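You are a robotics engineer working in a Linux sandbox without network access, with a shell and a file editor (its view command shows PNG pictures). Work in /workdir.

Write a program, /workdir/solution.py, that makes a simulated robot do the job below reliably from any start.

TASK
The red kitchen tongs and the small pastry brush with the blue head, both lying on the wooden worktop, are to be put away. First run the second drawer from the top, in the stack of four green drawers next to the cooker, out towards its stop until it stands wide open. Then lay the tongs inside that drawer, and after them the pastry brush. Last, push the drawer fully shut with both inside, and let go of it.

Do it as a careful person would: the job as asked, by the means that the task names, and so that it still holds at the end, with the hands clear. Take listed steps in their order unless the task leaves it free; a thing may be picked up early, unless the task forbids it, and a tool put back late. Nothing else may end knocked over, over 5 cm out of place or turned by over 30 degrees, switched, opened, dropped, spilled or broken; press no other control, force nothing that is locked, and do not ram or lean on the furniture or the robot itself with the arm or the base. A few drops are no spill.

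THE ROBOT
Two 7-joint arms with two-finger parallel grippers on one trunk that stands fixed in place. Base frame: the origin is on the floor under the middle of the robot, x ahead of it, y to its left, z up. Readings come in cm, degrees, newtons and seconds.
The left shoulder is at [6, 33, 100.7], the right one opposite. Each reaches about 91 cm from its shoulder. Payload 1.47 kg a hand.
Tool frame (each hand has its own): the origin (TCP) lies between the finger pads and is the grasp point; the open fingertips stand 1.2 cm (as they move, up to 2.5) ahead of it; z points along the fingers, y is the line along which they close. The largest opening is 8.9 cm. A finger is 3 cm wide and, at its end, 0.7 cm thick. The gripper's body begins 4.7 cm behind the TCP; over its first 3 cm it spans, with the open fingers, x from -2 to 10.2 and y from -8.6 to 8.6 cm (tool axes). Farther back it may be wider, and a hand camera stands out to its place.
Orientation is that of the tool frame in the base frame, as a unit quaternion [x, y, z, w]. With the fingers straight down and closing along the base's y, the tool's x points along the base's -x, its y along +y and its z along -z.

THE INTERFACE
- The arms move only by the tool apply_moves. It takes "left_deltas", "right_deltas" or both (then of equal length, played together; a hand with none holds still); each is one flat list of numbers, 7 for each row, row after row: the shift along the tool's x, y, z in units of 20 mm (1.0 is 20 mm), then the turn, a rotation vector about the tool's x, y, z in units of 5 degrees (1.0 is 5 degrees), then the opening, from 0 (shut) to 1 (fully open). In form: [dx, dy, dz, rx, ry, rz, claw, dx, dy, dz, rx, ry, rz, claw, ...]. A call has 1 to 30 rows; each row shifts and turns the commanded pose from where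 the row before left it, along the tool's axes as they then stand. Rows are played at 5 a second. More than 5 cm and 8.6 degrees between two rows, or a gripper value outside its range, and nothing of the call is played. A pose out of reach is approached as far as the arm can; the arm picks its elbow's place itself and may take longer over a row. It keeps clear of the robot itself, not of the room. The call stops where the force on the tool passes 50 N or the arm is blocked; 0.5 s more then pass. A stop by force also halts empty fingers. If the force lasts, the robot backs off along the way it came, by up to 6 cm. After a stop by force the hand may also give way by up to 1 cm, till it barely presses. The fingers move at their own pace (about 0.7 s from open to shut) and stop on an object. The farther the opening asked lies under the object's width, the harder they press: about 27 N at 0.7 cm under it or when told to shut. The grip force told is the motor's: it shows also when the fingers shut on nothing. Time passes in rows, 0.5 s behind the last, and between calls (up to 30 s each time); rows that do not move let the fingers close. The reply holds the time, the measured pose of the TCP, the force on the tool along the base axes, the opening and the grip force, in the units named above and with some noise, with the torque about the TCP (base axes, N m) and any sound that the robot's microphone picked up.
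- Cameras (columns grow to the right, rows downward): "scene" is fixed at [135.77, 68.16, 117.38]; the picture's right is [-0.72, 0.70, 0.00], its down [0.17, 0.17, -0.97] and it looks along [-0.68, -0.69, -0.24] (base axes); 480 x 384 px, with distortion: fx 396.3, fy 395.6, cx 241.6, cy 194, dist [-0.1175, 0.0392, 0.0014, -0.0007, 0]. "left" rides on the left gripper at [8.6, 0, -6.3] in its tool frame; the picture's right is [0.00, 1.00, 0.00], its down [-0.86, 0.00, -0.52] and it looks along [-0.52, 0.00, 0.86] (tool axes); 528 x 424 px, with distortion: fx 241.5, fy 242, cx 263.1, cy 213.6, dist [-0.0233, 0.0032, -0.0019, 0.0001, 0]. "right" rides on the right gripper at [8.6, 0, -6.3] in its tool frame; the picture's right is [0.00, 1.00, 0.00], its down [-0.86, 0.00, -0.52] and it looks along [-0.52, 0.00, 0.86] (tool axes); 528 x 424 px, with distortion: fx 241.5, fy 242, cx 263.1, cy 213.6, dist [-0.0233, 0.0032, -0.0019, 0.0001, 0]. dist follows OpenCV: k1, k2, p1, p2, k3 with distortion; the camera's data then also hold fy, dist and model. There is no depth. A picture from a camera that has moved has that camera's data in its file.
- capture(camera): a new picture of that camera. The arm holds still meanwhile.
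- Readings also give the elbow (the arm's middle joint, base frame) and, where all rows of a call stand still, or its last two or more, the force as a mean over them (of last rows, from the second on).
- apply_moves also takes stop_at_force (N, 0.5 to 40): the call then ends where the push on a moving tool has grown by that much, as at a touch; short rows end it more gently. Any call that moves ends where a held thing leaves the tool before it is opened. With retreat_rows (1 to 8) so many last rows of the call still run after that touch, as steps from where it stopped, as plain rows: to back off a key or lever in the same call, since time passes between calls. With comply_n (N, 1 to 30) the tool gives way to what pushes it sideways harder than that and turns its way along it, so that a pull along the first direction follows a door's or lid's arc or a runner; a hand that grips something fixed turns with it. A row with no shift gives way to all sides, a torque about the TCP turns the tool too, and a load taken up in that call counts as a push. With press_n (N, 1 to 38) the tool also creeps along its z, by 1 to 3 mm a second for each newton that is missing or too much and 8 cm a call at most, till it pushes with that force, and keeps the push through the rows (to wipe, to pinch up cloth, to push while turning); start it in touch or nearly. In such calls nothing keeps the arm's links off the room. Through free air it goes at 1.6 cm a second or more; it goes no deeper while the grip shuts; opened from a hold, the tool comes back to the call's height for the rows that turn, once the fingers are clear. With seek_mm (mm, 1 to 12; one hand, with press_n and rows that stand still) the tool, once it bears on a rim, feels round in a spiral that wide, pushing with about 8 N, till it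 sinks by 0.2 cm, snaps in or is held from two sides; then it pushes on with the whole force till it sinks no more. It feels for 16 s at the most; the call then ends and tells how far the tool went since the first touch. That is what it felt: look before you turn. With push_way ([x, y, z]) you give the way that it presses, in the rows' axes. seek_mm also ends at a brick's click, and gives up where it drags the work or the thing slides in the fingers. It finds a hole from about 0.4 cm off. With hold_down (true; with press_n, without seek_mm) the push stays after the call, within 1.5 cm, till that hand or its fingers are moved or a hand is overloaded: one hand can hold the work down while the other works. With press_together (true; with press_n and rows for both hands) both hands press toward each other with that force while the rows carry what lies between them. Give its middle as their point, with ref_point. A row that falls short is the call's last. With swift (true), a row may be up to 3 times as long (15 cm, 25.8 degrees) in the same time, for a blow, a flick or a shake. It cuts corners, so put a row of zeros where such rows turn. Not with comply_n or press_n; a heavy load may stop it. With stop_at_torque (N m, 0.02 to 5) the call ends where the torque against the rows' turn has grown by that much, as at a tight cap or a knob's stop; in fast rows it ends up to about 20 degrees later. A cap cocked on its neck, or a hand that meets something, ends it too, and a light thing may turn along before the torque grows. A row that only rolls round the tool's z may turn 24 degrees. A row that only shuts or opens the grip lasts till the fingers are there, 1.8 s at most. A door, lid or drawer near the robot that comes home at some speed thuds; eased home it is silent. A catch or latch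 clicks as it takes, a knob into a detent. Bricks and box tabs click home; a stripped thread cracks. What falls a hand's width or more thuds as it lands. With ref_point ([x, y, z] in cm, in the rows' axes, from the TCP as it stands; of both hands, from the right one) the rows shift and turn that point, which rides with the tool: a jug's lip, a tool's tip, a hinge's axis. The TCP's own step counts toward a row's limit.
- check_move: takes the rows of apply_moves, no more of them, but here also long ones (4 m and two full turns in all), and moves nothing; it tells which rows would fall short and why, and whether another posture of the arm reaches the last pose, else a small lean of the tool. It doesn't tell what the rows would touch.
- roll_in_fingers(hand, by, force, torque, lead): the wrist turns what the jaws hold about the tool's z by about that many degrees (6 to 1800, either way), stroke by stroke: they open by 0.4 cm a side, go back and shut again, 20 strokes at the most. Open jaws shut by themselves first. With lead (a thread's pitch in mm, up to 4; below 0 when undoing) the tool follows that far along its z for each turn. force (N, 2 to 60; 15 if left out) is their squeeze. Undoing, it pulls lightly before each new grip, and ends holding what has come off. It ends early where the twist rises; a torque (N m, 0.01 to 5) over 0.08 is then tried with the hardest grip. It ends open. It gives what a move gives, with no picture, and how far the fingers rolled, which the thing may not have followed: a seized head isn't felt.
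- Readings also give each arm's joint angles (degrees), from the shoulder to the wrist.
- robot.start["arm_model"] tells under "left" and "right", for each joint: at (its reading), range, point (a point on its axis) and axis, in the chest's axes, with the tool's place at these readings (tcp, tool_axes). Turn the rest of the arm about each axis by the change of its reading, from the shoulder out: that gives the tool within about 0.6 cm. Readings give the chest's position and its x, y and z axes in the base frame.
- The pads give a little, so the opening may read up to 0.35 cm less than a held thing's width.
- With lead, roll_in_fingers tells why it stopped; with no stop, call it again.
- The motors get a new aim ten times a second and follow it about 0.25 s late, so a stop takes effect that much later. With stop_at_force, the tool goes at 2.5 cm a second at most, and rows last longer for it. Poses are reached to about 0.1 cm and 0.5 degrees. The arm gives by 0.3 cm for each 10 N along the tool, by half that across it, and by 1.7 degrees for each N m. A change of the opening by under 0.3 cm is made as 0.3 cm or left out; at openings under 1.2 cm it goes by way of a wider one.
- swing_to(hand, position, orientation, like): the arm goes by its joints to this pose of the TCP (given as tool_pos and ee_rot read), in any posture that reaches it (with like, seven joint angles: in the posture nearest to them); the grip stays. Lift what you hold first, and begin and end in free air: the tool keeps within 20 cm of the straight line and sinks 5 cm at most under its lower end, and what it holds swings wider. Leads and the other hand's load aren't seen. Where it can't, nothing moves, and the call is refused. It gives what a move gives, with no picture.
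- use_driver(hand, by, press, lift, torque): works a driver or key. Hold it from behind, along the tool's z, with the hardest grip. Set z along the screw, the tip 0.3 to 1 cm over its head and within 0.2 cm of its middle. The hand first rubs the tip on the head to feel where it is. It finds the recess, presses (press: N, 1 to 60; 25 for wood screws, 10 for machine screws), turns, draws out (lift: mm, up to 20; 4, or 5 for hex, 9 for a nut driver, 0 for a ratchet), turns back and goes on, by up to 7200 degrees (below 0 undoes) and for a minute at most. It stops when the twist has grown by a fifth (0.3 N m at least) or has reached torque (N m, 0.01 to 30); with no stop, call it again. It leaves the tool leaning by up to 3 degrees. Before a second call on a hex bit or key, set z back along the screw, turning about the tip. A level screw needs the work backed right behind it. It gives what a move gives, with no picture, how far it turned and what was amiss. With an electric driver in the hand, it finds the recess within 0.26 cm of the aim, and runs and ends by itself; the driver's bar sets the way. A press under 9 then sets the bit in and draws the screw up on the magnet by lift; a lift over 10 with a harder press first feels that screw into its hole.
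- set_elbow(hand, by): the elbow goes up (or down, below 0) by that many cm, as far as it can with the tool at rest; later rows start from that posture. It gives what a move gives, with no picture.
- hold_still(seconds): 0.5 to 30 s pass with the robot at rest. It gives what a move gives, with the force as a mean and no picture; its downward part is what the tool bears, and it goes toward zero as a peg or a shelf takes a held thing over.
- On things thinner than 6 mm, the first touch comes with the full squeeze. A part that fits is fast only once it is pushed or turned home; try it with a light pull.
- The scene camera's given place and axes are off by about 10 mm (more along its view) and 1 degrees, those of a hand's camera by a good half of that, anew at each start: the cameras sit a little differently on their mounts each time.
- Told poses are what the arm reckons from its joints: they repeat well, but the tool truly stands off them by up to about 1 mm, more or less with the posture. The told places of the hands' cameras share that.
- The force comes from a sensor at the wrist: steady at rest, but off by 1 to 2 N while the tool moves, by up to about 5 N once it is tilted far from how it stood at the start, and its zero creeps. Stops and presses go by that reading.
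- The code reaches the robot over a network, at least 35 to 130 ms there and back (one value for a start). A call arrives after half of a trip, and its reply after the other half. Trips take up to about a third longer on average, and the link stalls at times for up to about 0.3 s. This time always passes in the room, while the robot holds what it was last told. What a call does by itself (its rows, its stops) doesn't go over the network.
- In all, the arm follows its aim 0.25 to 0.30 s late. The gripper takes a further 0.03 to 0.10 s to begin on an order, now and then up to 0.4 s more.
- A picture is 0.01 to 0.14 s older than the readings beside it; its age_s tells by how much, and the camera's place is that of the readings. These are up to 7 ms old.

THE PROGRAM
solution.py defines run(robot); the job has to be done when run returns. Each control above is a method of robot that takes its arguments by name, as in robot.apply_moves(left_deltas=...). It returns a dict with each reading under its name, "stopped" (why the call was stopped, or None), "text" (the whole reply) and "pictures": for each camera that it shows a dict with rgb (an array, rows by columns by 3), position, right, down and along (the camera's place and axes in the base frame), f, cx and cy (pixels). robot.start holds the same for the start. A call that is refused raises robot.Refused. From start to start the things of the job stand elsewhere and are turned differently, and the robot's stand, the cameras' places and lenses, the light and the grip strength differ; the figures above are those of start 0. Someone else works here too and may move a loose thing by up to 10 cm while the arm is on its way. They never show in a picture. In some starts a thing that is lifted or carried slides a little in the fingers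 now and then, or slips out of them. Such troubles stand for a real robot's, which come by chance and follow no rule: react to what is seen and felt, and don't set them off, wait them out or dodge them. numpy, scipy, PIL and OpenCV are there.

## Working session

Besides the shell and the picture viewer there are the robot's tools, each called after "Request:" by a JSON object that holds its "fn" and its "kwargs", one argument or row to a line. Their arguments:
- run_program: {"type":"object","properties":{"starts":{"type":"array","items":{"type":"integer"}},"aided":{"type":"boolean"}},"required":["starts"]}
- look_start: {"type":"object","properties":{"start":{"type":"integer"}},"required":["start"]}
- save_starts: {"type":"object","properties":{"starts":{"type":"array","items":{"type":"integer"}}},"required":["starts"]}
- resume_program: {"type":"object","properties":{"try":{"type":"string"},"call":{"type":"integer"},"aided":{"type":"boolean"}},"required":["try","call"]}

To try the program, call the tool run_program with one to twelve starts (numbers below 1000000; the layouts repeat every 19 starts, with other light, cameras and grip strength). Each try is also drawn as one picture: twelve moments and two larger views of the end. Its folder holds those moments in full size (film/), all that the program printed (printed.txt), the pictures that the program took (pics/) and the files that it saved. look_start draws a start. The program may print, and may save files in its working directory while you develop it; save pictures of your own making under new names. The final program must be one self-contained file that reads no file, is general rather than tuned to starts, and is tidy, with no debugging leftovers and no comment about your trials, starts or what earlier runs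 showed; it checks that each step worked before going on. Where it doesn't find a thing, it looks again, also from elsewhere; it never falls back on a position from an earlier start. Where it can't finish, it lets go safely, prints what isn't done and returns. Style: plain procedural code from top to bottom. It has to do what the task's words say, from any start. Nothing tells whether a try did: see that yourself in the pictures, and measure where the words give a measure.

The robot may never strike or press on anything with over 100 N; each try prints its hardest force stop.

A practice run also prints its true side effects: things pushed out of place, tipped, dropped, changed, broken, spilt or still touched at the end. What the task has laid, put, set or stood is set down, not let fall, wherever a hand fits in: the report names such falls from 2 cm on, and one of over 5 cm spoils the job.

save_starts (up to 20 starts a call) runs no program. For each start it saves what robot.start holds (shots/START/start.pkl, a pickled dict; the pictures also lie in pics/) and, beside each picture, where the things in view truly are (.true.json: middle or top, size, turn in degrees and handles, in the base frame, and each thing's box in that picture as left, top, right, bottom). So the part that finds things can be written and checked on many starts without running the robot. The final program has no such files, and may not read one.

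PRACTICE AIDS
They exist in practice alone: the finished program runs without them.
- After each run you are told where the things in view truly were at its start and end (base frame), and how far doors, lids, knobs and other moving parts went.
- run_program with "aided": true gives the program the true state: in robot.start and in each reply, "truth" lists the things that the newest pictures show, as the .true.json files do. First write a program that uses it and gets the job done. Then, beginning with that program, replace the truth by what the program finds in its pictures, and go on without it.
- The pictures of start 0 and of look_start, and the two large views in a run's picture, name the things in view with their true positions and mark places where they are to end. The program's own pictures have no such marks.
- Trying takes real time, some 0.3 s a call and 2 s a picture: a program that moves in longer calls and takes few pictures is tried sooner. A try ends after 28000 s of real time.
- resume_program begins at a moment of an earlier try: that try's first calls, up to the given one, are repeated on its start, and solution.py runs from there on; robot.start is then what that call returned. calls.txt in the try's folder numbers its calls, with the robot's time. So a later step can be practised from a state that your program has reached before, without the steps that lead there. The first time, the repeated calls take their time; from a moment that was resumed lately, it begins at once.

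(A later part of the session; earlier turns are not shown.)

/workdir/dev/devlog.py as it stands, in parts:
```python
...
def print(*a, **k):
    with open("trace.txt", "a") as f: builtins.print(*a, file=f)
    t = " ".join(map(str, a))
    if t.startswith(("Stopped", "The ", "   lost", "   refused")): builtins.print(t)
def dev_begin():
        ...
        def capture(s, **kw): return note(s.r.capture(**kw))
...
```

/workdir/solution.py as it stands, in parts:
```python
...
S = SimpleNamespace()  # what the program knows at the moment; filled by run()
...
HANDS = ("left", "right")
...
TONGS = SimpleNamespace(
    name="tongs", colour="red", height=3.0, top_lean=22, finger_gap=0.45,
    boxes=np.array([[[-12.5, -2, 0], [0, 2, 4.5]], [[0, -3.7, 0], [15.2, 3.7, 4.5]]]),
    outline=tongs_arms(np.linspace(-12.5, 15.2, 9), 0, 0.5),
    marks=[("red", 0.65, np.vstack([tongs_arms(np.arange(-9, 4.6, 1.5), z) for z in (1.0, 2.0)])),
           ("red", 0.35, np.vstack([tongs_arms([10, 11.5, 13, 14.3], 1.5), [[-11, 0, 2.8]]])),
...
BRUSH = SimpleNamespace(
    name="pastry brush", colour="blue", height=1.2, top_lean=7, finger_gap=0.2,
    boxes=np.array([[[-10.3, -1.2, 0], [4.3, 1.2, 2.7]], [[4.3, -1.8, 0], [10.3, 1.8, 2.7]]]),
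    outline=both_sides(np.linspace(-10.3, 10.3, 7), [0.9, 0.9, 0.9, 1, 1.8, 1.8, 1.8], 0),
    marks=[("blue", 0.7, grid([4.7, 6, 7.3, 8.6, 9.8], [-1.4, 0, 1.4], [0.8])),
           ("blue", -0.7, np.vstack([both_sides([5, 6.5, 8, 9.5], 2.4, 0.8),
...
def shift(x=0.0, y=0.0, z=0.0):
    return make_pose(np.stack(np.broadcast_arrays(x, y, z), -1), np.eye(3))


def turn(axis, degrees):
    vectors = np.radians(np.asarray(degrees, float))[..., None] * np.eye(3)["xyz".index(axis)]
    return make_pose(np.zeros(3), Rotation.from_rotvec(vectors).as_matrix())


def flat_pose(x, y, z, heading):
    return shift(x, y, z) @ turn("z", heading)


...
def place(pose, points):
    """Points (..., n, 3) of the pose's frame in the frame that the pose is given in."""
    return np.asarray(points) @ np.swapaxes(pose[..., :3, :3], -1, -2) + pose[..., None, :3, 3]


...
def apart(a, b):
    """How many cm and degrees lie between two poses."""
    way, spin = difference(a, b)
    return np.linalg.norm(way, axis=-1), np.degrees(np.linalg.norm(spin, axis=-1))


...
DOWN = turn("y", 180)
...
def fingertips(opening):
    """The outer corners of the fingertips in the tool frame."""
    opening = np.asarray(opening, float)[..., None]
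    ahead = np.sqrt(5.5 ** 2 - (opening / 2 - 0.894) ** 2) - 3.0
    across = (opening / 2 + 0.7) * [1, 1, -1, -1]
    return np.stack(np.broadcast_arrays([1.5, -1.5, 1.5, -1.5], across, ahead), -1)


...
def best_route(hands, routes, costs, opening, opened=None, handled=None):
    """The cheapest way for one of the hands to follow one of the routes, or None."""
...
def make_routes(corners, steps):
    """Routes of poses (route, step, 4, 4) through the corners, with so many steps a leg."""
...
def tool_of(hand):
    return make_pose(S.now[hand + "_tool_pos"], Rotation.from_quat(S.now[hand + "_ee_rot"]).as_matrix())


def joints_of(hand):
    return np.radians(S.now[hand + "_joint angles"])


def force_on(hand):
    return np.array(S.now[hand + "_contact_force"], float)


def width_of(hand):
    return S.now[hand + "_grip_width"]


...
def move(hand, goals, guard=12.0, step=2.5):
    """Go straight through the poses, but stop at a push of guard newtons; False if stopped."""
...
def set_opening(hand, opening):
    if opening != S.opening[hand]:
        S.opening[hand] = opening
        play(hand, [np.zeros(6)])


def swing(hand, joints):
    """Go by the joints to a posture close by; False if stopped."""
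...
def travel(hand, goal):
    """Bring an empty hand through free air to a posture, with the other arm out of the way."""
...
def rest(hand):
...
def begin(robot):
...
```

```bash
cd /workdir && grep -n "touch early" runs/010_start4/trace.txt | head -6; awk 'NR>=1' runs/010_start4/trace.txt | grep -B4 -A4 "touch early" | sed -n '11,19p;41,49p;61,69p' | cut -c1-200; echo; awk '/163.4/,/250/' runs/010_start4/trace.txt | head -14 | cut -c1-260
```

```text
52:   touch early by 0.01
82:   touch early by 0.02
112:   touch early by -0.01
142:   touch early by 0.04
170:   touch early by 0.03
204:   touch early by 0.02
   near pastry brush 1.18 [14.8 -88.6 87.0] -130.4 K[-34.2 27.8 87.0] 139.4 err [-0.1 0.0 0.0] -0.4 {'left': 0.5, 'right': 0.08}
   rival pastry brush 1.18 [14.8 -88.6 87.0] -130.4 K[-34.2 27.8 87.0] 139.4 err [-0.1 0.0 0.0] -0.4 {'left': 0.5, 'right': 0.08}
       157.8/329/8 r play K[-34.1  27.7  90.8] q[-51  22 -32 103   9  56  44] F[ 0.3 -0.4  0.4] w 5.08 g 0.0 room 13.8 
       161.3/334/8 r play K[-34.1  27.7  89.4] q[-51  23 -32 105  10  53  43] F[-0.4 -1.1  0.8] w 5.08 g 0.0 room 14.7 stopped in row 13 (right hand): GUARD
   touch early by 0.02
       162.1/335/8 r play K[-34.1  27.8  89.8] q[-51  22 -32 104  10  54  43] F[-0.3 -0.7 -0.1] w 5.08 g 0.0 room 14.5 
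       163.4/337/8 r play K[-34.1  27.8  89.8] q[-51  22 -32 104  10  54  43] F[-0.4 -0.7  0. ] w 2.12 g 28.0 room 14.5 
       165.4/342/8 r play K[-34.1  27.8  93.3] q[-50  20 -33 102   8  59  44] F[-0.2 -0.7 -0.2] w 2.12 g 28.0 room 12.5 
       191.4/399/8 r play K[19.8 -5.  93.3] q[ -9  -6   9 130  -4  59 112] F[-0.2 -0.6 -0.3] w 2.12 g 28.3 room 21.6 
   near pastry brush 1.14 [15.0 -88.7 87.0] -131.5 K[-34.3 27.6 87.0] 138.3 err [-0.4 -0.1 0.0] -0.5 {'left': 0.5, 'right': 0.08}
   rival pastry brush 1.14 [14.9 -88.7 87.0] -131.5 K[-34.3 27.7 87.0] 138.3 err [-0.4 -0.1 0.0] -0.5 {'left': 0.5, 'right': 0.08}
       493.3/950/12 r play K[-34.1  27.5  90.9] q[ -73   18   -7  106   -4   53 -125] F[-0.2 -0.9  0.8] w 5.08 g 0.2 room 14.5 
       496.3/954/12 r play K[-34.1  27.4  89.5] q[ -73   19   -7  107   -4   50 -125] F[-0.6 -0.9  1.1] w 5.08 g 0.3 room 15.3 stopped in row 12 (right hand): GUARD
   touch early by 0.03
       497.2/955/12 r play K[-34.1  27.5  89.9] q[ -73   18   -7  106   -4   51 -125] F[-0.6 -1.   0.3] w 5.08 g 0.2 room 15.0 
       498.2/957/12 r play K[-34.1  27.4  90.4] q[ -73   18   -7  106   -4   51 -124] F[ 1.8 -0.8  7. ] w 1.56 g 27.8 room 14.8 
       499.6/960/12 r play K[-34.   27.4  91.7] q[ -73   17   -7  105   -4   54 -125] F[-0.4 -0.6  0. ] w 0.0 g 19.9 room 14.0 stopped in row 2 (right hand): the held thing left the tool; the commande
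   lost it
   near pastry brush 1.19 [23.4 -89.8 87.0] -125.5 K[-35.4 19.2 87.0] 144.3 err [-0.0 0.0 0.0] -0.5 {'left': 0.5, 'right': 0.08}
   rival pastry brush 1.19 [23.4 -89.8 87.0] -125.4 K[-35.4 19.2 87.0] 144.4 err [-0.0 0.0 0.0] -0.4 {'left': 0.5, 'right': 0.08}
       648.7/1219/14 r play K[-35.1  19.   90.9] q[-40  27 -37  98  11  55  46] F[-0.4 -1.   0.9] w 5.16 g 0.1 room 14.3 
       652.1/1225/14 r play K[-35.2  19.1  89.5] q[-40  28 -36  99  12  53  46] F[-0.8 -1.4  1. ] w 5.16 g 0.0 room 15.2 stopped in row 13 (right hand): GUARD
   touch early by 0.06
       652.9/1226/14 r play K[-35.2  19.   89.9] q[-40  28 -36  99  12  53  46] F[-0.1 -1.3  0.5] w 5.16 g 0.0 room 15.0 
       654.1/1229/14 r play K[-35.3  18.9  90.5] q[-40  28 -36  98  12  54  46] F[-0.8 -2.   7.6] w 1.52 g 27.7 room 14.6 
       655.3/1231/14 r play K[-35.1  19.1  91.6] q[-40  27 -37  98  11  56  46] F[-0.1 -0.7  0.4] w 0.0 g 23.4 room 13.9 stopped in row 2 (right hand): the held thing left the tool; the commanded pose
   lost it

       163.4/337/8 r play K[-34.1  27.8  89.8] q[-51  22 -32 104  10  54  43] F[-0.4 -0.7  0. ] w 2.12 g 28.0 room 14.5 
       165.4/342/8 r play K[-34.1  27.8  93.3] q[-50  20 -33 102   8  59  44] F[-0.2 -0.7 -0.2] w 2.12 g 28.0 room 12.5 
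       191.4/399/8 r play K[19.8 -5.  93.3] q[ -9  -6   9 130  -4  59 112] F[-0.2 -0.6 -0.3] w 2.12 g 28.3 room 21.6 
       203.3/424/8 r play K[19.8 -4.9 65. ] q[ -3  34   0 135 -18  14 126] F[-0.7 -0.5 -0.2] w 2.12 g 27.9 room 12.4 
       204.5/428/8 r play K[19.8 -4.8 64.5] q[ -2  35   0 135 -18  14 126] F[-0.7 -0.2  1.3] w 2.12 g 28.0 room 12.4 stopped in row 1 (right hand): GUARD
       231.7/489/8 r play K[-13.1  13.5  93.3] q[-29 -10 -25 133 -10  55  74] F[-0.3 -0.6  0.3] w 2.12 g 27.6 room 21.2 
       242.6/516/8 r play K[-34.2  27.7  93.1] q[-48  21 -36 101  10  59  43] F[-0.2 -0.4 -0.1] w 2.12 g 27.8 room 12.4 
       244.1/519/8 r play K[-34.1  27.8  91.2] q[-48  22 -36 103  11  56  42] F[ 0.1 -0.5 -0.2] w 2.12 g 27.4 room 13.6 
       247.4/526/8 r play K[-34.2  27.8  89.8] q[-49  23 -36 104  12  54  42] F[-0.6 -0.6  0.9] w 2.12 g 28.0 room 14.3 stopped in row 13 (right hand): GUARD
       248.4/528/8 r play K[-34.2  27.8  89.8] q[-49  23 -36 104  12  54  42] F[-0.1 -0.6  0.5] w 5.08 g 0.1 room 14.3 
       253.4/536/8 r play K[-33.7  27.4 100.8] q[-47  17 -38  93   7  70  45] F[ 0.1 -0.3  0. ] w 5.08 g 0.1 room 8.5 
       255.3/539/8 r swing dq 0.4 K[-24.7  32.8  94.5] q[-56  23 -24  93 -10  92  90] F[-0.4 -0.3  0.4] w 5.08 g 0.1 room 10.3 
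       256.7/541/8 r swing dq 0.3 K[-26.6  35.7 105.9] q[-60  18 -16  84 -26 102 109] F[-0.2 -0.4  0.4] w 5.08 g 0.0 room 5.6 
       257.9/543/8 r swing dq 0.1 K[-32.7  26.4 106.1] q[-60  27  -8  70 -27  99 125] F[ 0.3 -0.5  0.3] w 5.08 g 0.1 room 5.2 
```

```bash
cd /workdir && grep -h "other\|job\|guess" runs/010_start4/trace.txt | head -12 | cut -c1-170; echo; grep -h "other " runs/010_*/trace.txt | awk '{print $2,$3,$4}' | sort | uniq -c | sort -k2,2 -k3,4 | head -0;  grep -H "other " runs/010_*/trace.txt | grep -v "err \[-\?0\.. -\?0\.. 0.0\]" | cut -c1-190 | head -30
```

```text
   guess tongs 0.18 [54.2 -103.7 87.0] -72.1 K[-49.4 -11.5 87.0] -162.3 err [11.8 -4.6 0.0] -3.1 {'left': 0.5, 'right': 0.1}
   guess pastry brush 0.21 [14.8 -88.7 87.0] -129.8 K[-34.2 27.8 87.0] 140.0 err [-0.1 0.1 0.0] 0.2 {'left': 0.5, 'right': 0.1}
   job right cost 1.0 at 0,0 tilt 17 roll 2 skew 1 open 7.4 spare 1.09 -> [20.9 -3.6 59.2] -174.1
   other tongs 0.66 [-33.7 -92.0 87.0] -162.5 K[-37.4 76.3 87.0] 107.3 err [50.8 -84.5 0.0] -77.5 {'left': 0.5, 'right': 0.08}
   job right cost 0.7 at 0,0 tilt 5 roll 0 skew 0 open 5.1 spare 0.44 -> [19.6 -4.9 59.2] 159.1
   job right cost 0.8 at 0,0 tilt 4 roll 0 skew 1 open 5.1 spare 0.44 -> [16.9 -3.7 59.2] 147.9
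   job right cost 0.6 at 0,0 tilt 7 roll 0 skew 1 open 5.1 spare 0.45 -> [15.2 -0.6 59.2] 139.2
   job right cost 0.6 at 0,0 tilt 6 roll 1 skew 1 open 5.1 spare 0.44 -> [17.3 -4.3 59.2] 160.4
   job right cost 0.6 at 0,0 tilt 7 roll -0 skew 2 open 5.2 spare 0.45 -> [16.4 -2.3 59.2] 168.3
   job right cost 0.7 at 0,0 tilt 7 roll -1 skew 2 open 5.2 spare 0.44 -> [23.1 -5.0 59.2] 175.9
   job right cost 0.6 at 0,0 tilt 8 roll 0 skew 1 open 5.1 spare 0.46 -> [15.2 -4.0 59.2] 144.2
   job right cost 0.5 at 0,0 tilt 8 roll -0 skew 0 open 5.1 spare 0.44 -> [17.9 -0.5 59.2] 152.3

runs/010_start3/trace.txt:   other tongs 0.67 [59.5 7.3 59.2] 129.5 K[17.4 -4.6 59.2] -5.3 err [-1.6 0.1 0.0] -0.5 {'left': 0.46, 'right': 0.1}
runs/010_start4/trace.txt:   other tongs 0.66 [-33.7 -92.0 87.0] -162.5 K[-37.4 76.3 87.0] 107.3 err [50.8 -84.5 0.0] -77.5 {'left': 0.5, 'right': 0.08}
```

```bash
cd /workdir && awk '/lay the pastry/,/push the/' runs/010_start3/trace.txt | grep -v "swing\|rival" | cut -c1-170 | sed 's/q\[[^]]*\]//; s/room.*GUARD/GUARD/; s/{.*//' | grep -A3 "find\|job\|touch" | grep -v "^--" | head -50; ls runs/010_start3/pics | grep png | tr '\n' ' '
```

```text
   find pastry brush 1.12 [57.4 -44.9 87.0] 139.5 K[-18.2 33.7 87.0] 4.8 err [0.1 -0.0 0.0] -0.5 
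   job right cost 0.9 at 0,0 tilt 7 roll 0 skew 0 open 5.1 spare 0.44 -> [20.6 6.7 59.2] 1.9
       174.0/364/11 r play K[-19.3  33.4 100.9]  F[-0.3  0.1  0. ] w 5.08 g 0.0 room 10.3 
   near pastry brush 1.01 [57.4 -45.2 87.0] 140.1 K[-18.4 33.9 87.0] 5.3 err [-0.0 0.2 0.0] 0.1 
       177.5/371/11 r play K[-18.6  33.8  93.9]  F[-0.4  0.1  0. ] w 5.08 g 0.1 room 16.0 
   touch early by 0.01
       183.9/382/11 r play K[-18.3  33.8  89.9]  F[-0.2  0.1  0.2] w 5.08 g 0.1 room 13.1 
       185.3/385/11 r play K[-18.5  33.6  90.5]  F[ 0.3 -0.6  8.2] w 0.0 g 22.6 room 13.5 
       187.4/389/11 r play K[-18.5  33.6  90.5]  F[ 0.1 -0.1  0. ] w 5.12 g 0.0 room 13.5 
   find pastry brush 1.13 [57.6 -45.1 87.0] 140.2 K[-18.5 33.6 87.0] 5.4 err [-0.0 -0.0 0.0] 0.2 
   job right cost 1.0 at 0,0 tilt 8 roll -0 skew 2 open 5.2 spare 0.46 -> [19.3 6.6 59.2] 4.6
       203.9/416/12 r play K[-19.7  33.5 100.8]  F[ 0.   0.  -0.1] w 5.19 g 0.1 room 10.1 
   near pastry brush 1.10 [57.5 -45.2 87.0] 140.1 K[-18.5 33.8 87.0] 5.3 err [-0.0 0.1 0.0] 0.1 
       207.4/422/12 r play K[-18.8  33.7  93.9]  F[-0.1 -0.  -0.1] w 5.19 g 0.0 room 15.9 
   touch early by 0.02
       213.8/433/12 r play K[-18.5  33.8  89.9]  F[-0.3 -0.   0. ] w 5.19 g 0.0 room 13.0 
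       215.0/435/12 r play K[-18.5  33.7  90.2]  F[1.1 0.9 4.8] w 1.83 g 27.6 room 13.1 
       216.2/438/12 r play K[-18.4  33.8  92. ]  F[ 0.  -0.3 -0.1] w 0.0 g 22.8 room 14.5 stopped in row 2 (right hand): the held thing left
   find pastry brush 1.12 [58.0 -44.7 87.0] 136.4 K[-18.5 33.1 87.0] 1.6 err [-0.1 -0.1 0.0] 0.4 
   job right cost 1.0 at 0,0 tilt 3 roll -1 skew 1 open 5.1 spare 0.44 -> [16.0 5.8 59.2] 8.2
       233.4/467/13 r play K[-19.   33.2 100.8]  F[-0.3 -0.   0. ] w 5.08 g 0.0 room 12.1 
   near pastry brush 1.10 [57.6 -44.6 87.0] 136.3 K[-18.1 33.4 87.0] 1.5 err [0.2 0.1 0.0] 0.3 
       237.0/474/13 r play K[-18.2  33.4  93.8]  F[ 0.2 -0.2 -0.2] w 5.08 g 0.1 room 15.6 
   touch early by 0.01
       243.3/489/13 r play K[-18.4  33.6  89.8]  F[-0.2 -0.1 -0.2] w 5.08 g 0.0 room 12.6 
       244.4/491/13 r play K[-18.4  33.6  89.8]  F[-0.1 -0.1  0. ] w 0.0 g 22.7 room 12.6 
       245.6/493/13 r play K[-18.4  33.6  89.8]  F[-0.2 -0.1 -0.2] w 5.08 g 0.0 room 12.6 
   find pastry brush 1.15 [58.8 -54.5 87.0] 139.6 K[-26.0 39.4 87.0] 4.8 err [0.1 0.0 0.0] -0.4 
   job right cost 0.9 at 0,0 tilt 2 roll -1 skew 2 open 5.1 spare 0.44 -> [15.7 5.3 59.2] -1.3
       258.1/521/14 r play K[-25.7  39.5 100.7]  F[0. 0. 0.] w 5.08 g 0.1 room 10.2 
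   near pastry brush 1.11 [58.6 -54.5 87.0] 139.5 K[-25.9 39.5 87.0] 4.8 err [0.2 0.1 0.0] -0.5 
       261.7/529/14 r play K[-25.8  39.6  93.8]  F[-0.1 -0.1  0.1] w 5.08 g 0.0 room 11.7 
   touch early by 0.01
       268.1/544/14 r play K[-25.8  39.5  89.8]  F[ 0.   0.  -0.3] w 5.08 g 0.0 room 8.3 
       269.3/547/14 r play K[-25.8  39.5  89.8]  F[-0.2 -0.1 -0.1] w 2.16 g 27.8 room 8.3 
       271.2/551/14 r play K[-25.8  39.5  93.3]  F[-0.   0.1 -0.4] w 2.16 g 27.6 room 11.3 
   find pastry brush 1.02 [54.1 -0.9 59.2] 134.5 K[15.4 5.0 59.2] -0.3 err [0.1 0.1 0.0] -0.5 
== push the drawer shut 321.4
000_left.png 000_right.png 000_scene.png 003_scene.png 004_left.png 005_right.png 010_right.png 015_right.png 020_right.png 023_right.png 055_left.png 066_right.png 071_right.png 074_right.png 092_right.png 097_right.png 100_right.png 103_right.png 115_right.png 119_right.png 121_right.png 133_right.png 136_right.png 139_right.png 149_right.png 152_right.png 154_right.png 172_right.png 198_left.png 
```

```bash
cd /workdir && cat > dev/exp1.py <<'E'

def run(robot):
    begin(robot); dev_begin()
    S.kitchen = S.K; S.vague = 0
    for h in HANDS: rest(h)
    def true_pose(thing):
        t = S.true[thing.name]
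        return flat_pose(*t["handles"][0][:2], 87., t["yaw"]) @ shift(1.75) if thing is TONGS else flat_pose(*t["centre"][:2], 87., t["yaw"])
    for T in (TONGS, BRUSH): T.pose = true_pose(T)
    k = int(round(robot.start["left_tool_pos"][0]*100)) 
    rng = np.random.default_rng(k)
    params = [(x, p, 0, gap) for gap in (0.0, -0.15) for x, p in ((0, 8), (0, 15), (0, 28), (0, 45), (-2.5, 8), (2, 8))] + [(0, 8, 5, -0.15), (6.5, 8, 0, -0.15), (6.5, 25, 0, 0.1), (0, 8, 0, 0.2)]
    thing = BRUSH; hands = HANDS
    for x, pitch, roll, gap in params:
        thing.pose = true_pose(thing)
        opening = 6.4 if x > 5 else 5.1; shut = 3.4 if x > 5 else 2.0
        opts = []
        for sg in (1, -1):
            for flip in (0, 180):
                lean = turn("x", roll) @ turn("y", sg * pitch) @ DOWN @ turn("z", flip)
                lean = shift(*(-2 * lean[:3, 2] * [1, 1, 0])) @ lean
                depths = -place(lean, fingertips(np.linspace(opening, shut, 5)))[..., 2].min(-1)
                height = depths.max() + gap
                opts.append(thing.pose @ flat_pose(x, 0, height, 0) @ lean)
        spare = height - depths[0]; g = np.array(opts)
        way = best_route(hands, make_routes([shift(z=6) @ g, g], [2]), dict.fromkeys(HANDS, np.zeros(4)), opening, handled=thing)
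        if way is None: builtins.print("noway", x, pitch); continue
        hand = way.hand; hands = [hand]; grasp = way.route[-1]
        if abs(joints_of(hand) - way.track[0]).max() < 0.6 and S.busy == hand: swing(hand, way.track[0])
        else:
            if S.busy: move(hand, [shift(z=5) @ S.aim[hand]])
            travel(hand, way.track[0])
        set_opening(hand, opening)
        move(hand, [shift(z=1) @ grasp], 5, 2.5); move(hand, [shift(z=-spare - 0.4) @ grasp], 4, 0.15)
        zt = S.aim[hand][2, 3]
        move(hand, [shift(z=spare) @ S.aim[hand]], 20); at = S.aim[hand]
        set_opening(hand, 0.0)
        w0, dz, fz = width_of(hand), tool_of(hand)[2, 3] - at[2, 3], force_on(hand)[2]
        move(hand, [shift(z=2) @ at], 15); w1 = width_of(hand)
        move(hand, [shift(z=0.1) @ at], 5, 0.5); w2 = width_of(hand)
        set_opening(hand, opening); move(hand, [shift(z=6) @ at]); S.robot.capture(camera=hand)
        builtins.print(f"x{x} p{pitch} r{roll} gap{gap}: touch {zt+spare-grasp[2,3]:.2f} dz {dz:.2f} fz {fz:.1f} w {w0} {w1} {w2}")
E
cat src/[a-z]_*.py dev/devlog.py dev/exp1.py > solution.py
```

```text
(no output)
```

Request:
{"fn": "run_program", "kwargs": {
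  "starts": [4,6,3],
  "aided": true
}}

```text
start 4: the program ran to its end; ended at 282 s after 172 calls; force stops 0; side effects: none; picture: runs/011_start4/film.png
truly, at the start (base frame, cm): second left kitchen unit drawer middle [42.5, -78.2, 61.0], slid to 0.0 (shut 0.0, open 45.5); tongs middle [56.1, -91.8, 88.5], turned -69.0 degrees; pastry brush middle [14.7, -88.7, 87.6], turned -130.0 degrees; dishwasher program dial middle [8.7, -55.5, 75.1], turned to 0.0 degrees (shut 0.0, open 240.0); lemon middle [-18.4, -83.9, 94.7], turned 124.0 degrees
truly, at the end (base frame, cm): second left kitchen unit drawer middle [42.5, -78.2, 61.0], slid to 0.0 (shut 0.0, open 45.5); tongs middle [56.1, -91.8, 88.5], turned -69.0 degrees; pastry brush middle [14.6, -88.5, 87.6], turned -128.0 degrees; banana middle [-16.9, -91.9, 94.2], turned 130.0 degrees; lemon middle [-18.4, -83.9, 94.7], turned 124.0 degrees; coffee press plunger middle [-17.0, -102.5, 93.6], slid to 12.5 (shut 0.0, open 12.5); coffee press middle [-17.0, -105.1, 95.8], turned 90.0 degrees; top left kitchen unit drawer middle [42.5, -78.2, 74.5], slid to 0.0 (shut 0.0, open 45.5); coffee press lid middle [-17.0, -102.5, 104.6], turned 90.0 degrees; fruit bowl middle [-21.0, -86.0, 90.9], turned 90.0 degrees; dishwasher program dial middle [8.7, -55.5, 75.1], turned to 0.0 degrees (shut 0.0, open 240.0)
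truly, parts that move: second left kitchen unit drawer slides from 0 (shut) to 455 (open) mm: 0 at the start, 0 to 0 on the way, 0 at the end; dishwasher program dial turns from 0 (shut) to 240 (open) degrees: 0 at the start, 0 to 0 on the way, 0 at the end; top left kitchen unit drawer slides from 0 (shut) to 455 (open) mm: 0 at the start, 0 to 0 on the way, 0 at the end; coffee press plunger slides from 0 (shut) to 125 (open) mm: 125 at the start, 125 to 125 on the way, 125 at the end
x0 p8 r0 gap0.0: touch 0.04 dz -0.02 fz 0.8 w 2.12 2.12 2.12
x0 p15 r0 gap0.0: touch 0.03 dz 0.00 fz 1.7 w 1.96 1.96 1.96
x0 p28 r0 gap0.0: touch 0.01 dz 0.02 fz 0.2 w 1.84 1.84 1.84
x0 p45 r0 gap0.0: touch 0.03 dz 0.03 fz 0.0 w 1.8 1.8 1.8
x-2.5 p8 r0 gap0.0: touch 0.03 dz 0.04 fz 2.4 w 1.68 1.68 1.68
x2 p8 r0 gap0.0: touch 0.02 dz 0.01 fz 2.0 w 2.48 2.48 2.48
x0 p8 r0 gap-0.15: touch 0.04 dz 0.16 fz 3.2 w 2.12 2.12 2.12
x0 p15 r0 gap-0.15: touch 0.05 dz 0.14 fz 3.5 w 1.96 1.96 1.96
x0 p28 r0 gap-0.15: touch 0.02 dz 0.17 fz 2.7 w 1.84 1.84 1.84
x0 p45 r0 gap-0.15: touch 0.03 dz 0.15 fz 3.6 w 1.8 1.8 1.8
x-2.5 p8 r0 gap-0.15: touch 0.05 dz 0.18 fz 4.8 w 1.72 1.72 1.72
x2 p8 r0 gap-0.15: touch 0.02 dz 0.16 fz 3.5 w 2.48 2.48 2.48
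x0 p8 r5 gap-0.15: touch 0.00 dz 0.96 fz 13.5 w 1.24 0.0 0.0
x6.5 p8 r0 gap-0.15: touch 0.04 dz 0.13 fz 2.9 w 3.6 3.6 3.6
x6.5 p25 r0 gap0.1: touch 0.03 dz 0.01 fz 0.3 w 3.6 3.6 3.6
x0 p8 r0 gap0.2: touch 0.02 dz 0.55 fz 7.2 w 1.56 0.0 0.0

start 6: the program ran to its end; ended at 291 s after 181 calls; force stops 2, the hardest at 50 N; side effects: none; picture: runs/011_start6/film.png
truly, at the start (base frame, cm): second left kitchen unit drawer middle [81.8, -28.8, 61.0], slid to 0.0 (shut 0.0, open 45.5); tongs middle [90.2, -23.8, 88.5], turned 170.0 degrees; pastry brush middle [48.9, -35.8, 87.6], turned 17.0 degrees; dishwasher program dial middle [41.8, -36.6, 75.1], turned to 0.0 degrees (shut 0.0, open 240.0); dishwasher power button middle [49.6, -30.2, 74.5], slid to -0.0 (shut 0.0, open 0.2)
truly, at the end (base frame, cm): second left kitchen unit drawer middle [81.8, -28.8, 61.0], slid to 0.0 (shut 0.0, open 45.5); tongs middle [90.2, -23.8, 88.5], turned 170.0 degrees; pastry brush middle [48.9, -37.1, 87.6], turned 13.0 degrees; dishwasher program dial middle [41.8, -36.6, 75.1], turned to 0.0 degrees (shut 0.0, open 240.0); dishwasher power button middle [49.6, -30.2, 74.5], slid to -0.0 (shut 0.0, open 0.2); lemon middle [42.8, -75.9, 94.7], turned 169.0 degrees; top left kitchen unit drawer middle [81.8, -28.8, 74.5], slid to 0.0 (shut 0.0, open 45.5); fruit bowl middle [42.4, -79.2, 90.9], turned 135.0 degrees; banana middle [49.5, -80.5, 94.2], turned 175.0 degrees
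truly, parts that move: second left kitchen unit drawer slides from 0 (shut) to 455 (open) mm: 0 at the start, 0 to 0 on the way, 0 at the end; dishwasher program dial turns from 0 (shut) to 240 (open) degrees: 0 at the start, 0 to 0 on the way, 0 at the end; dishwasher power button slides from 0 (shut) to 2 (open) mm: -0 at the start, -0 to -0 on the way, -0 at the end; dishwasher start button slides from 0 (shut) to 2 (open) mm: -0 at the start, -0 to -0 on the way, -0 at the end; top left kitchen unit drawer slides from 0 (shut) to 455 (open) mm: 0 at the start, 0 to 0 on the way, 0 at the end
x0 p8 r0 gap0.0: touch 0.04 dz -0.00 fz 0.5 w 2.12 2.12 2.12
x0 p15 r0 gap0.0: touch 0.04 dz -0.01 fz 1.2 w 2.12 2.12 2.12
x0 p28 r0 gap0.0: touch 0.03 dz 0.01 fz 0.7 w 1.84 1.84 1.84
x0 p45 r0 gap0.0: touch 0.02 dz 0.04 fz 0.7 w 1.79 1.79 1.79
x-2.5 p8 r0 gap0.0: touch 0.04 dz -0.00 fz 0.4 w 1.68 1.68 1.68
x2 p8 r0 gap0.0: touch 0.02 dz 0.01 fz 0.9 w 2.48 2.48 2.48
x0 p8 r0 gap-0.15: touch 0.04 dz 0.13 fz 3.5 w 2.12 2.12 2.12
x0 p15 r0 gap-0.15: touch 0.05 dz 0.14 fz 2.7 w 2.12 2.12 2.12
x0 p28 r0 gap-0.15: touch 0.02 dz 0.14 fz 3.2 w 1.84 1.84 1.84
x0 p45 r0 gap-0.15: touch 0.03 dz 0.14 fz 4.8 w 1.79 1.79 1.79
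x-2.5 p8 r0 gap-0.15: touch 0.02 dz 0.18 fz 3.7 w 1.73 1.73 1.73
x2 p8 r0 gap-0.15: touch 0.03 dz 0.14 fz 2.6 w 2.48 2.48 2.48
x0 p8 r5 gap-0.15: touch 0.00 dz 0.14 fz 3.9 w 2.16 2.16 2.16
x6.5 p8 r0 gap-0.15: touch 0.03 dz 0.13 fz 2.6 w 3.61 3.61 3.61
x6.5 p25 r0 gap0.1: touch 0.01 dz 0.03 fz 0.3 w 3.61 3.61 3.61
x0 p8 r0 gap0.2: touch 0.04 dz 0.62 fz 5.6 w 1.47 0.0 0.0

start 3: the program ran to its end; ended at 279 s after 174 calls; force stops 0; side effects: none; picture: runs/011_start3/film.png
truly, at the start (base frame, cm): second left kitchen unit drawer middle [85.4, -25.3, 61.0], slid to 0.0 (shut 0.0, open 45.5); tongs middle [79.0, -41.7, 88.5], turned 137.0 degrees; pastry brush middle [57.5, -45.0, 87.6], turned 140.0 degrees; dishwasher program dial middle [45.4, -33.1, 75.1], turned to 0.0 degrees (shut 0.0, open 240.0); dishwasher power button middle [53.1, -26.6, 74.5], slid to -0.0 (shut 0.0, open 0.2); dishwasher start button middle [28.3, -51.4, 74.5], slid to -0.0 (shut 0.0, open 0.2)
truly, at the end (base frame, cm): second left kitchen unit drawer middle [85.4, -25.3, 61.0], slid to 0.0 (shut 0.0, open 45.5); tongs middle [79.0, -41.7, 88.5], turned 137.0 degrees; pastry brush middle [57.3, -45.0, 87.6], turned 139.0 degrees; dishwasher program dial middle [45.4, -33.1, 75.1], turned to 0.0 degrees (shut 0.0, open 240.0); dishwasher power button middle [53.1, -26.6, 74.5], slid to -0.0 (shut 0.0, open 0.2); lemon middle [46.3, -72.4, 94.7], turned 169.0 degrees; fruit bowl middle [46.0, -75.7, 90.9], turned 135.0 degrees; pepper middle [46.2, -79.5, 91.2], turned 164.0 degrees; top left kitchen unit drawer middle [85.4, -25.3, 74.5], slid to 0.0 (shut 0.0, open 45.5)
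truly, parts that move: second left kitchen unit drawer slides from 0 (shut) to 455 (open) mm: 0 at the start, 0 to 0 on the way, 0 at the end; dishwasher program dial turns from 0 (shut) to 240 (open) degrees: 0 at the start, 0 to 0 on the way, 0 at the end; dishwasher power button slides from 0 (shut) to 2 (open) mm: -0 at the start, -0 to -0 on the way, -0 at the end; dishwasher start button slides from 0 (shut) to 2 (open) mm: -0 at the start, -0 to -0 on the way, -0 at the end; coffee press plunger slides from 0 (shut) to 125 (open) mm: 125 at the start, 125 to 125 on the way, 125 at the end; top left kitchen unit drawer slides from 0 (shut) to 455 (open) mm: 0 at the start, 0 to 0 on the way, 0 at the end; dishwasher door turns from 0 (shut) to 88 (open) degrees: -0 at the start, -0 to -0 on the way, -0 at the end
x0 p8 r0 gap0.0: touch 0.01 dz 0.02 fz 0.6 w 2.11 2.11 2.11
x0 p15 r0 gap0.0: touch 0.00 dz 0.02 fz 1.2 w 2.11 2.11 2.11
x0 p28 r0 gap0.0: touch 0.01 dz 0.03 fz 0.7 w 2.09 2.09 2.09
x0 p45 r0 gap0.0: touch 0.04 dz 0.00 fz 0.8 w 2.09 2.09 2.09
x-2.5 p8 r0 gap0.0: touch 0.04 dz -0.02 fz 0.7 w 1.68 1.68 1.68
x2 p8 r0 gap0.0: touch 0.04 dz -0.01 fz 1.0 w 2.48 2.48 2.48
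x0 p8 r0 gap-0.15: touch 0.03 dz 0.15 fz 3.7 w 2.11 2.11 2.11
x0 p15 r0 gap-0.15: touch 0.01 dz 0.14 fz 3.5 w 2.11 2.11 2.11
x0 p28 r0 gap-0.15: touch 0.02 dz 0.17 fz 3.6 w 2.11 2.11 2.11
x0 p45 r0 gap-0.15: touch 0.02 dz 0.15 fz 4.4 w 2.09 2.09 2.09
x-2.5 p8 r0 gap-0.15: touch 0.03 dz 0.16 fz 2.6 w 1.68 1.68 1.68
x2 p8 r0 gap-0.15: touch 0.03 dz 0.15 fz 3.6 w 2.48 2.48 2.48
x0 p8 r5 gap-0.15: touch 0.00 dz 0.15 fz 2.8 w 2.09 2.09 2.09
x6.5 p8 r0 gap-0.15: touch 0.03 dz 0.14 fz 3.6 w 3.6 3.6 3.6
x6.5 p25 r0 gap0.1: touch 0.01 dz -0.02 fz 0.2 w 3.6 3.6 3.6
x0 p8 r0 gap0.2: touch 0.03 dz -0.02 fz 0.2 w 2.11 2.11 2.11
```

```bash
cd /workdir && grep -n -B2 -A1 "50 N\|passed\|force on the tool" runs/011_start6/trace.txt | grep -v "^--" | cut -c1-250 | head -14
python - <<'E'
s=open('dev/exp1.py').read()
import re
a=s.index("    params = "); b=s.index("\n",a)
s=s[:a]+"    params = [(6, 5, 0, 0.3), (6, 5, 0, 0.5), (6, 5, 0, 0.7), (6, 25, 0, 0.4), (6, 45, 0, 0.0), (6, 45, 0, 0.3), (6, 5, 8, 0.0), (8, 5, 0, 0.3), (8, 30, 0, 0.3), (5.1, 5, 0, 0.3), (5.1, 30, 0, 0.3)]"+s[b:]
s=s.replace("if abs(joints_of(hand) - way.track[0]).max() < 0.6 and S.busy == hand: swing(hand, way.track[0])","if apart(S.aim[hand], way.route[0])[1] < 70 and S.busy == hand: move(hand, [way.route[0]])")
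s=s.replace("w1 = width_of(hand)","w1 = width_of(hand); S.robot.capture(camera=hand); tl = S.true[thing.name]['tilt'], S.true[thing.name]['centre'][2]").replace('{w1} {w2}")','{w1} {w2} {tl}")')
open('dev/exp1.py','w').write(s)
E
cat src/[a-z]_*.py dev/devlog.py dev/exp1.py > solution.py
```

```text
159-       282.5/476/2 r play K[-5.9 29.1 89.5] q[-14  -7   8 140   7  40 -30] F[-0.6  0.1  0.9] w 5.13 g 0.1 room 18.5 stopped in row 13 (right hand): GUARD
160-       283.3/478/2 r play K[-5.9 29.1 89.9] q[-14  -8   8 140   7  41 -30] F[-0.1 -0.   0.2] w 5.13 g 0.0 room 19.0 
161:       284.6/480/2 r play K[-6.  28.9 90.5] q[-14  -8   8 139   7  42 -30] F[1.6 1.1 5.6] w 1.47 g 28.0 room 19.5 stopped in row 1 (right hand): the force on the tool passed its limit at 50 N (the readings are from after the stop); the commanded 
162:       285.6/482/2 r play K[-5.8 29.  90.7] q[-14  -9   8 139   7  42 -30] F[-0.5  0.1  0. ] w 0.0 g 20.9 room 19.7 stopped in row 1 (right hand): the force on the tool passed its limit at 50 N (the readings are from after the stop); the commande
163-       286.7/484/2 r play K[-5.9 29.  90.6] q[-14  -9   8 139   7  42 -30] F[-0.6 -0.1  0.3] w 0.0 g 20.3 room 19.6 stopped in row 2 (right hand): GUARD
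```

Request:
{"fn": "run_program", "kwargs": {
  "starts": [4,3],
  "aided": true
}}

```text
start 4: the program ran to its end; ended at 215 s after 128 calls; force stops 0; side effects: none; picture: runs/012_start4/film.png
truly, at the start (base frame, cm): second left kitchen unit drawer middle [42.5, -78.2, 61.0], slid to 0.0 (shut 0.0, open 45.5); tongs middle [56.1, -91.8, 88.5], turned -69.0 degrees; pastry brush middle [14.7, -88.7, 87.6], turned -130.0 degrees; dishwasher program dial middle [8.7, -55.5, 75.1], turned to 0.0 degrees (shut 0.0, open 240.0); lemon middle [-18.4, -83.9, 94.7], turned 124.0 degrees
truly, at the end (base frame, cm): second left kitchen unit drawer middle [42.5, -78.2, 61.0], slid to 0.0 (shut 0.0, open 45.5); tongs middle [56.1, -91.8, 88.5], turned -69.0 degrees; pastry brush middle [24.1, -91.7, 87.6], turned -124.0 degrees; top left kitchen unit drawer middle [42.5, -78.2, 74.5], slid to 0.0 (shut 0.0, open 45.5); banana middle [-16.9, -91.9, 94.2], turned 130.0 degrees; coffee press plunger middle [-17.0, -102.5, 93.6], slid to 12.5 (shut 0.0, open 12.5); coffee press middle [-17.0, -105.1, 95.8], turned 90.0 degrees; coffee press lid middle [-17.0, -102.5, 104.6], turned 90.0 degrees; lemon middle [-18.4, -83.9, 94.7], turned 124.0 degrees; fruit bowl middle [-21.0, -86.0, 90.9], turned 90.0 degrees
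truly, parts that move: second left kitchen unit drawer slides from 0 (shut) to 455 (open) mm: 0 at the start, 0 to 0 on the way, 0 at the end; dishwasher program dial turns from 0 (shut) to 240 (open) degrees: 0 at the start, 0 to 0 on the way, 0 at the end; top left kitchen unit drawer slides from 0 (shut) to 455 (open) mm: 0 at the start, 0 to 0 on the way, 0 at the end; coffee press plunger slides from 0 (shut) to 125 (open) mm: 125 at the start, 125 to 125 on the way, 125 at the end
x6 p5 r0 gap0.3: touch 0.02 dz -0.04 fz -0.3 w 0.0 0.0 0.0 (0, 87.6)
x6 p5 r0 gap0.5: touch 0.04 dz -0.06 fz -0.4 w 3.6 3.6 3.6 (0, 89.6)
x6 p5 r0 gap0.7: touch 0.03 dz 0.00 fz 0.1 w 3.6 3.6 3.6 (0, 89.5)
x6 p25 r0 gap0.4: touch 0.04 dz -0.04 fz 0.0 w 3.6 3.6 3.6 (0, 89.6)
x6 p45 r0 gap0.0: touch 0.03 dz 0.00 fz 0.4 w 3.6 3.6 3.6 (0, 89.5)
x6 p45 r0 gap0.3: touch 0.04 dz 0.00 fz 0.2 w 3.6 3.6 3.6 (0, 89.5)
x6 p5 r8 gap0.0: touch -0.01 dz 0.09 fz 1.7 w 3.68 3.68 3.68 (1, 89.5)
x8 p5 r0 gap0.3: touch 0.04 dz 0.01 fz 0.4 w 3.6 3.6 3.6 (0, 89.6)
x8 p30 r0 gap0.3: touch 0.03 dz -0.02 fz 0.1 w 3.6 3.6 3.6 (0, 89.6)
x5.1 p5 r0 gap0.3: touch 0.03 dz -0.01 fz -0.2 w 3.6 3.6 3.6 (0, 89.6)
x5.1 p30 r0 gap0.3: touch 0.01 dz -0.04 fz 0.4 w 3.6 3.6 3.6 (0, 89.5)

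start 3: the program ran to its end; ended at 194 s after 125 calls; force stops 0; side effects: none; picture: runs/012_start3/film.png
truly, at the start (base frame, cm): second left kitchen unit drawer middle [85.4, -25.3, 61.0], slid to 0.0 (shut 0.0, open 45.5); tongs middle [79.0, -41.7, 88.5], turned 137.0 degrees; pastry brush middle [57.5, -45.0, 87.6], turned 140.0 degrees; dishwasher program dial middle [45.4, -33.1, 75.1], turned to 0.0 degrees (shut 0.0, open 240.0); dishwasher power button middle [53.1, -26.6, 74.5], slid to -0.0 (shut 0.0, open 0.2); dishwasher start button middle [28.3, -51.4, 74.5], slid to -0.0 (shut 0.0, open 0.2)
truly, at the end (base frame, cm): second left kitchen unit drawer middle [85.4, -25.3, 61.0], slid to 0.0 (shut 0.0, open 45.5); tongs middle [79.0, -41.7, 88.5], turned 137.0 degrees; pastry brush middle [57.4, -45.2, 87.6], turned 138.0 degrees; dishwasher program dial middle [45.4, -33.1, 75.1], turned to 0.0 degrees (shut 0.0, open 240.0); dishwasher power button middle [53.1, -26.6, 74.5], slid to -0.0 (shut 0.0, open 0.2); lemon middle [46.3, -72.4, 94.7], turned 169.0 degrees; fruit bowl middle [46.0, -75.7, 90.9], turned 135.0 degrees; pepper middle [46.2, -79.5, 91.2], turned 164.0 degrees; top left kitchen unit drawer middle [85.4, -25.3, 74.5], slid to 0.0 (shut 0.0, open 45.5)
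truly, parts that move: second left kitchen unit drawer slides from 0 (shut) to 455 (open) mm: 0 at the start, 0 to 0 on the way, 0 at the end; dishwasher program dial turns from 0 (shut) to 240 (open) degrees: 0 at the start, 0 to 0 on the way, 0 at the end; dishwasher power button slides from 0 (shut) to 2 (open) mm: -0 at the start, -0 to -0 on the way, -0 at the end; dishwasher start button slides from 0 (shut) to 2 (open) mm: -0 at the start, -0 to -0 on the way, -0 at the end; top left kitchen unit drawer slides from 0 (shut) to 455 (open) mm: 0 at the start, 0 to 0 on the way, 0 at the end; coffee press plunger slides from 0 (shut) to 125 (open) mm: 125 at the start, 125 to 125 on the way, 125 at the end; dishwasher door turns from 0 (shut) to 88 (open) degrees: -0 at the start, -0 to -0 on the way, -0 at the end
x6 p5 r0 gap0.3: touch 0.02 dz 0.00 fz 0.0 w 3.6 3.6 3.6 (0, 89.6)
x6 p5 r0 gap0.5: touch 0.00 dz 0.01 fz -0.2 w 3.6 3.6 3.6 (0, 89.5)
x6 p5 r0 gap0.7: touch 0.02 dz -0.01 fz 0.0 w 3.6 3.6 3.6 (0, 89.6)
x6 p25 r0 gap0.4: touch 0.01 dz -0.02 fz 0.4 w 3.6 3.6 3.6 (0, 89.5)
x6 p45 r0 gap0.0: touch 0.01 dz 0.03 fz 0.8 w 3.6 3.6 3.6 (0, 89.5)
x6 p45 r0 gap0.3: touch 0.02 dz 0.01 fz 0.6 w 3.6 3.6 3.6 (0, 89.6)
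x6 p5 r8 gap0.0: touch -0.02 dz 0.04 fz 2.3 w 3.68 3.68 3.68 (0, 89.5)
x8 p5 r0 gap0.3: touch 0.03 dz -0.06 fz -0.1 w 3.64 3.64 3.64 (0, 89.6)
x8 p30 r0 gap0.3: touch 0.02 dz -0.03 fz 0.2 w 3.6 3.6 3.6 (0, 89.6)
x5.1 p5 r0 gap0.3: touch 0.05 dz -0.03 fz 0.0 w 3.6 3.6 3.6 (0, 89.5)
x5.1 p30 r0 gap0.3: touch -0.01 dz -0.01 fz 0.1 w 3.6 3.6 3.6 (0, 89.6)
```

```bash
cd /workdir && grep -v "swing\|rival" runs/010_start13/trace.txt | awk '/lay the tongs/,/lay the pastry/' | cut -c1-200 | sed 's/{.*//' | tail -14; grep -n "left the tool" runs/010_start13/calls.txt | head; ls runs/010_start13/film; sed -n '75,82p' runs/010_start13/calls.txt | cut -c1-250
```

```text
       102.5/216/9 l play K[-31.7 -11.1  91.5] q[ -9  48  -4  61  23  58 -68] F[-0.4  0.1  0.4] w 7.48 g 0.0 room 11.7 
       106.6/222/9 l play K[-31.6 -11.1  89.5] q[ -9  48  -3  63  23  55 -69] F[ 0.1 -0.1  1.2] w 7.52 g 0.0 room 12.2 stopped in row 16 (left hand): GUARD
   touch early by 0.01
       107.5/224/9 l play K[-31.6 -11.2  90.4] q[ -9  48  -3  63  23  56 -68] F[-0.2  0.1  0.2] w 7.48 g 0.0 room 11.9 
       109.2/227/9 l play K[-31.6 -11.1  90.5] q[ -9  48  -3  63  23  56 -68] F[0.1 0.5 1.8] w 1.27 g 27.6 room 11.9 
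       111.1/232/9 l play K[-31.6 -11.2  93.9] q[-10  47  -4  59  22  60 -67] F[-0.4 -0.  -1. ] w 1.27 g 28.2 room 9.9 
       133.8/294/9 l play K[20.8  3.5 93.6] q[ 61  29 -18  87 -15  67  88] F[-0.5  0.1 -1.2] w 1.27 g 27.9 room 15.7 
       139.8/309/9 l play K[20.7  3.5 79.5] q[ 60  40 -17  94 -16  50  94] F[-0.4  0.1  0.3] w 0.0 g 19.8 room 16.2 stopped in row 6 (left hand): the held thing left the tool; the commanded pose is no
   lost it
       141.2/311/9 l play K[20.7  3.5 79.5] q[ 60  40 -17  94 -16  50  94] F[-0.1 -0.1  0.3] w 7.52 g 0.0 room 16.2 
       146.2/320/9 l play K[23.4  3.6 90. ] q[ 63  32 -17  89 -16  64  92] F[-0.1  0.1  0.3] w 7.52 g 0.0 room 15.1 
       153.1/331/9 l play K[19.   3.1 77.6] q[  39   40  -13   99   56   53 -121] F[ 0.1 -0.1  0.3] w 8.88 g 0.1 room 10.4 
   find tongs 0.92 [48.2 -2.4 59.2] 11.9 K[21.9 -1.6 59.2] 147.1 err [-0.5 0.0 0.0] -0.1 
== lay the pastry brush in it 153.1
00_0s.png
01_16s.png
02_33s.png
03_48s.png
04_69s.png
05_87s.png
06_107s.png
07_149s.png
08_177s.png
09_209s.png
10_251s.png
11_282s.png
75 157.8 s swing_to
76 158.9 s swing_to
77 158.9 s capture
78 162.6 s swing_to
79 165.1 s swing_to
80 165.2 s capture
81 168.0 s swing_to
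82 170.2 s swing_to
```

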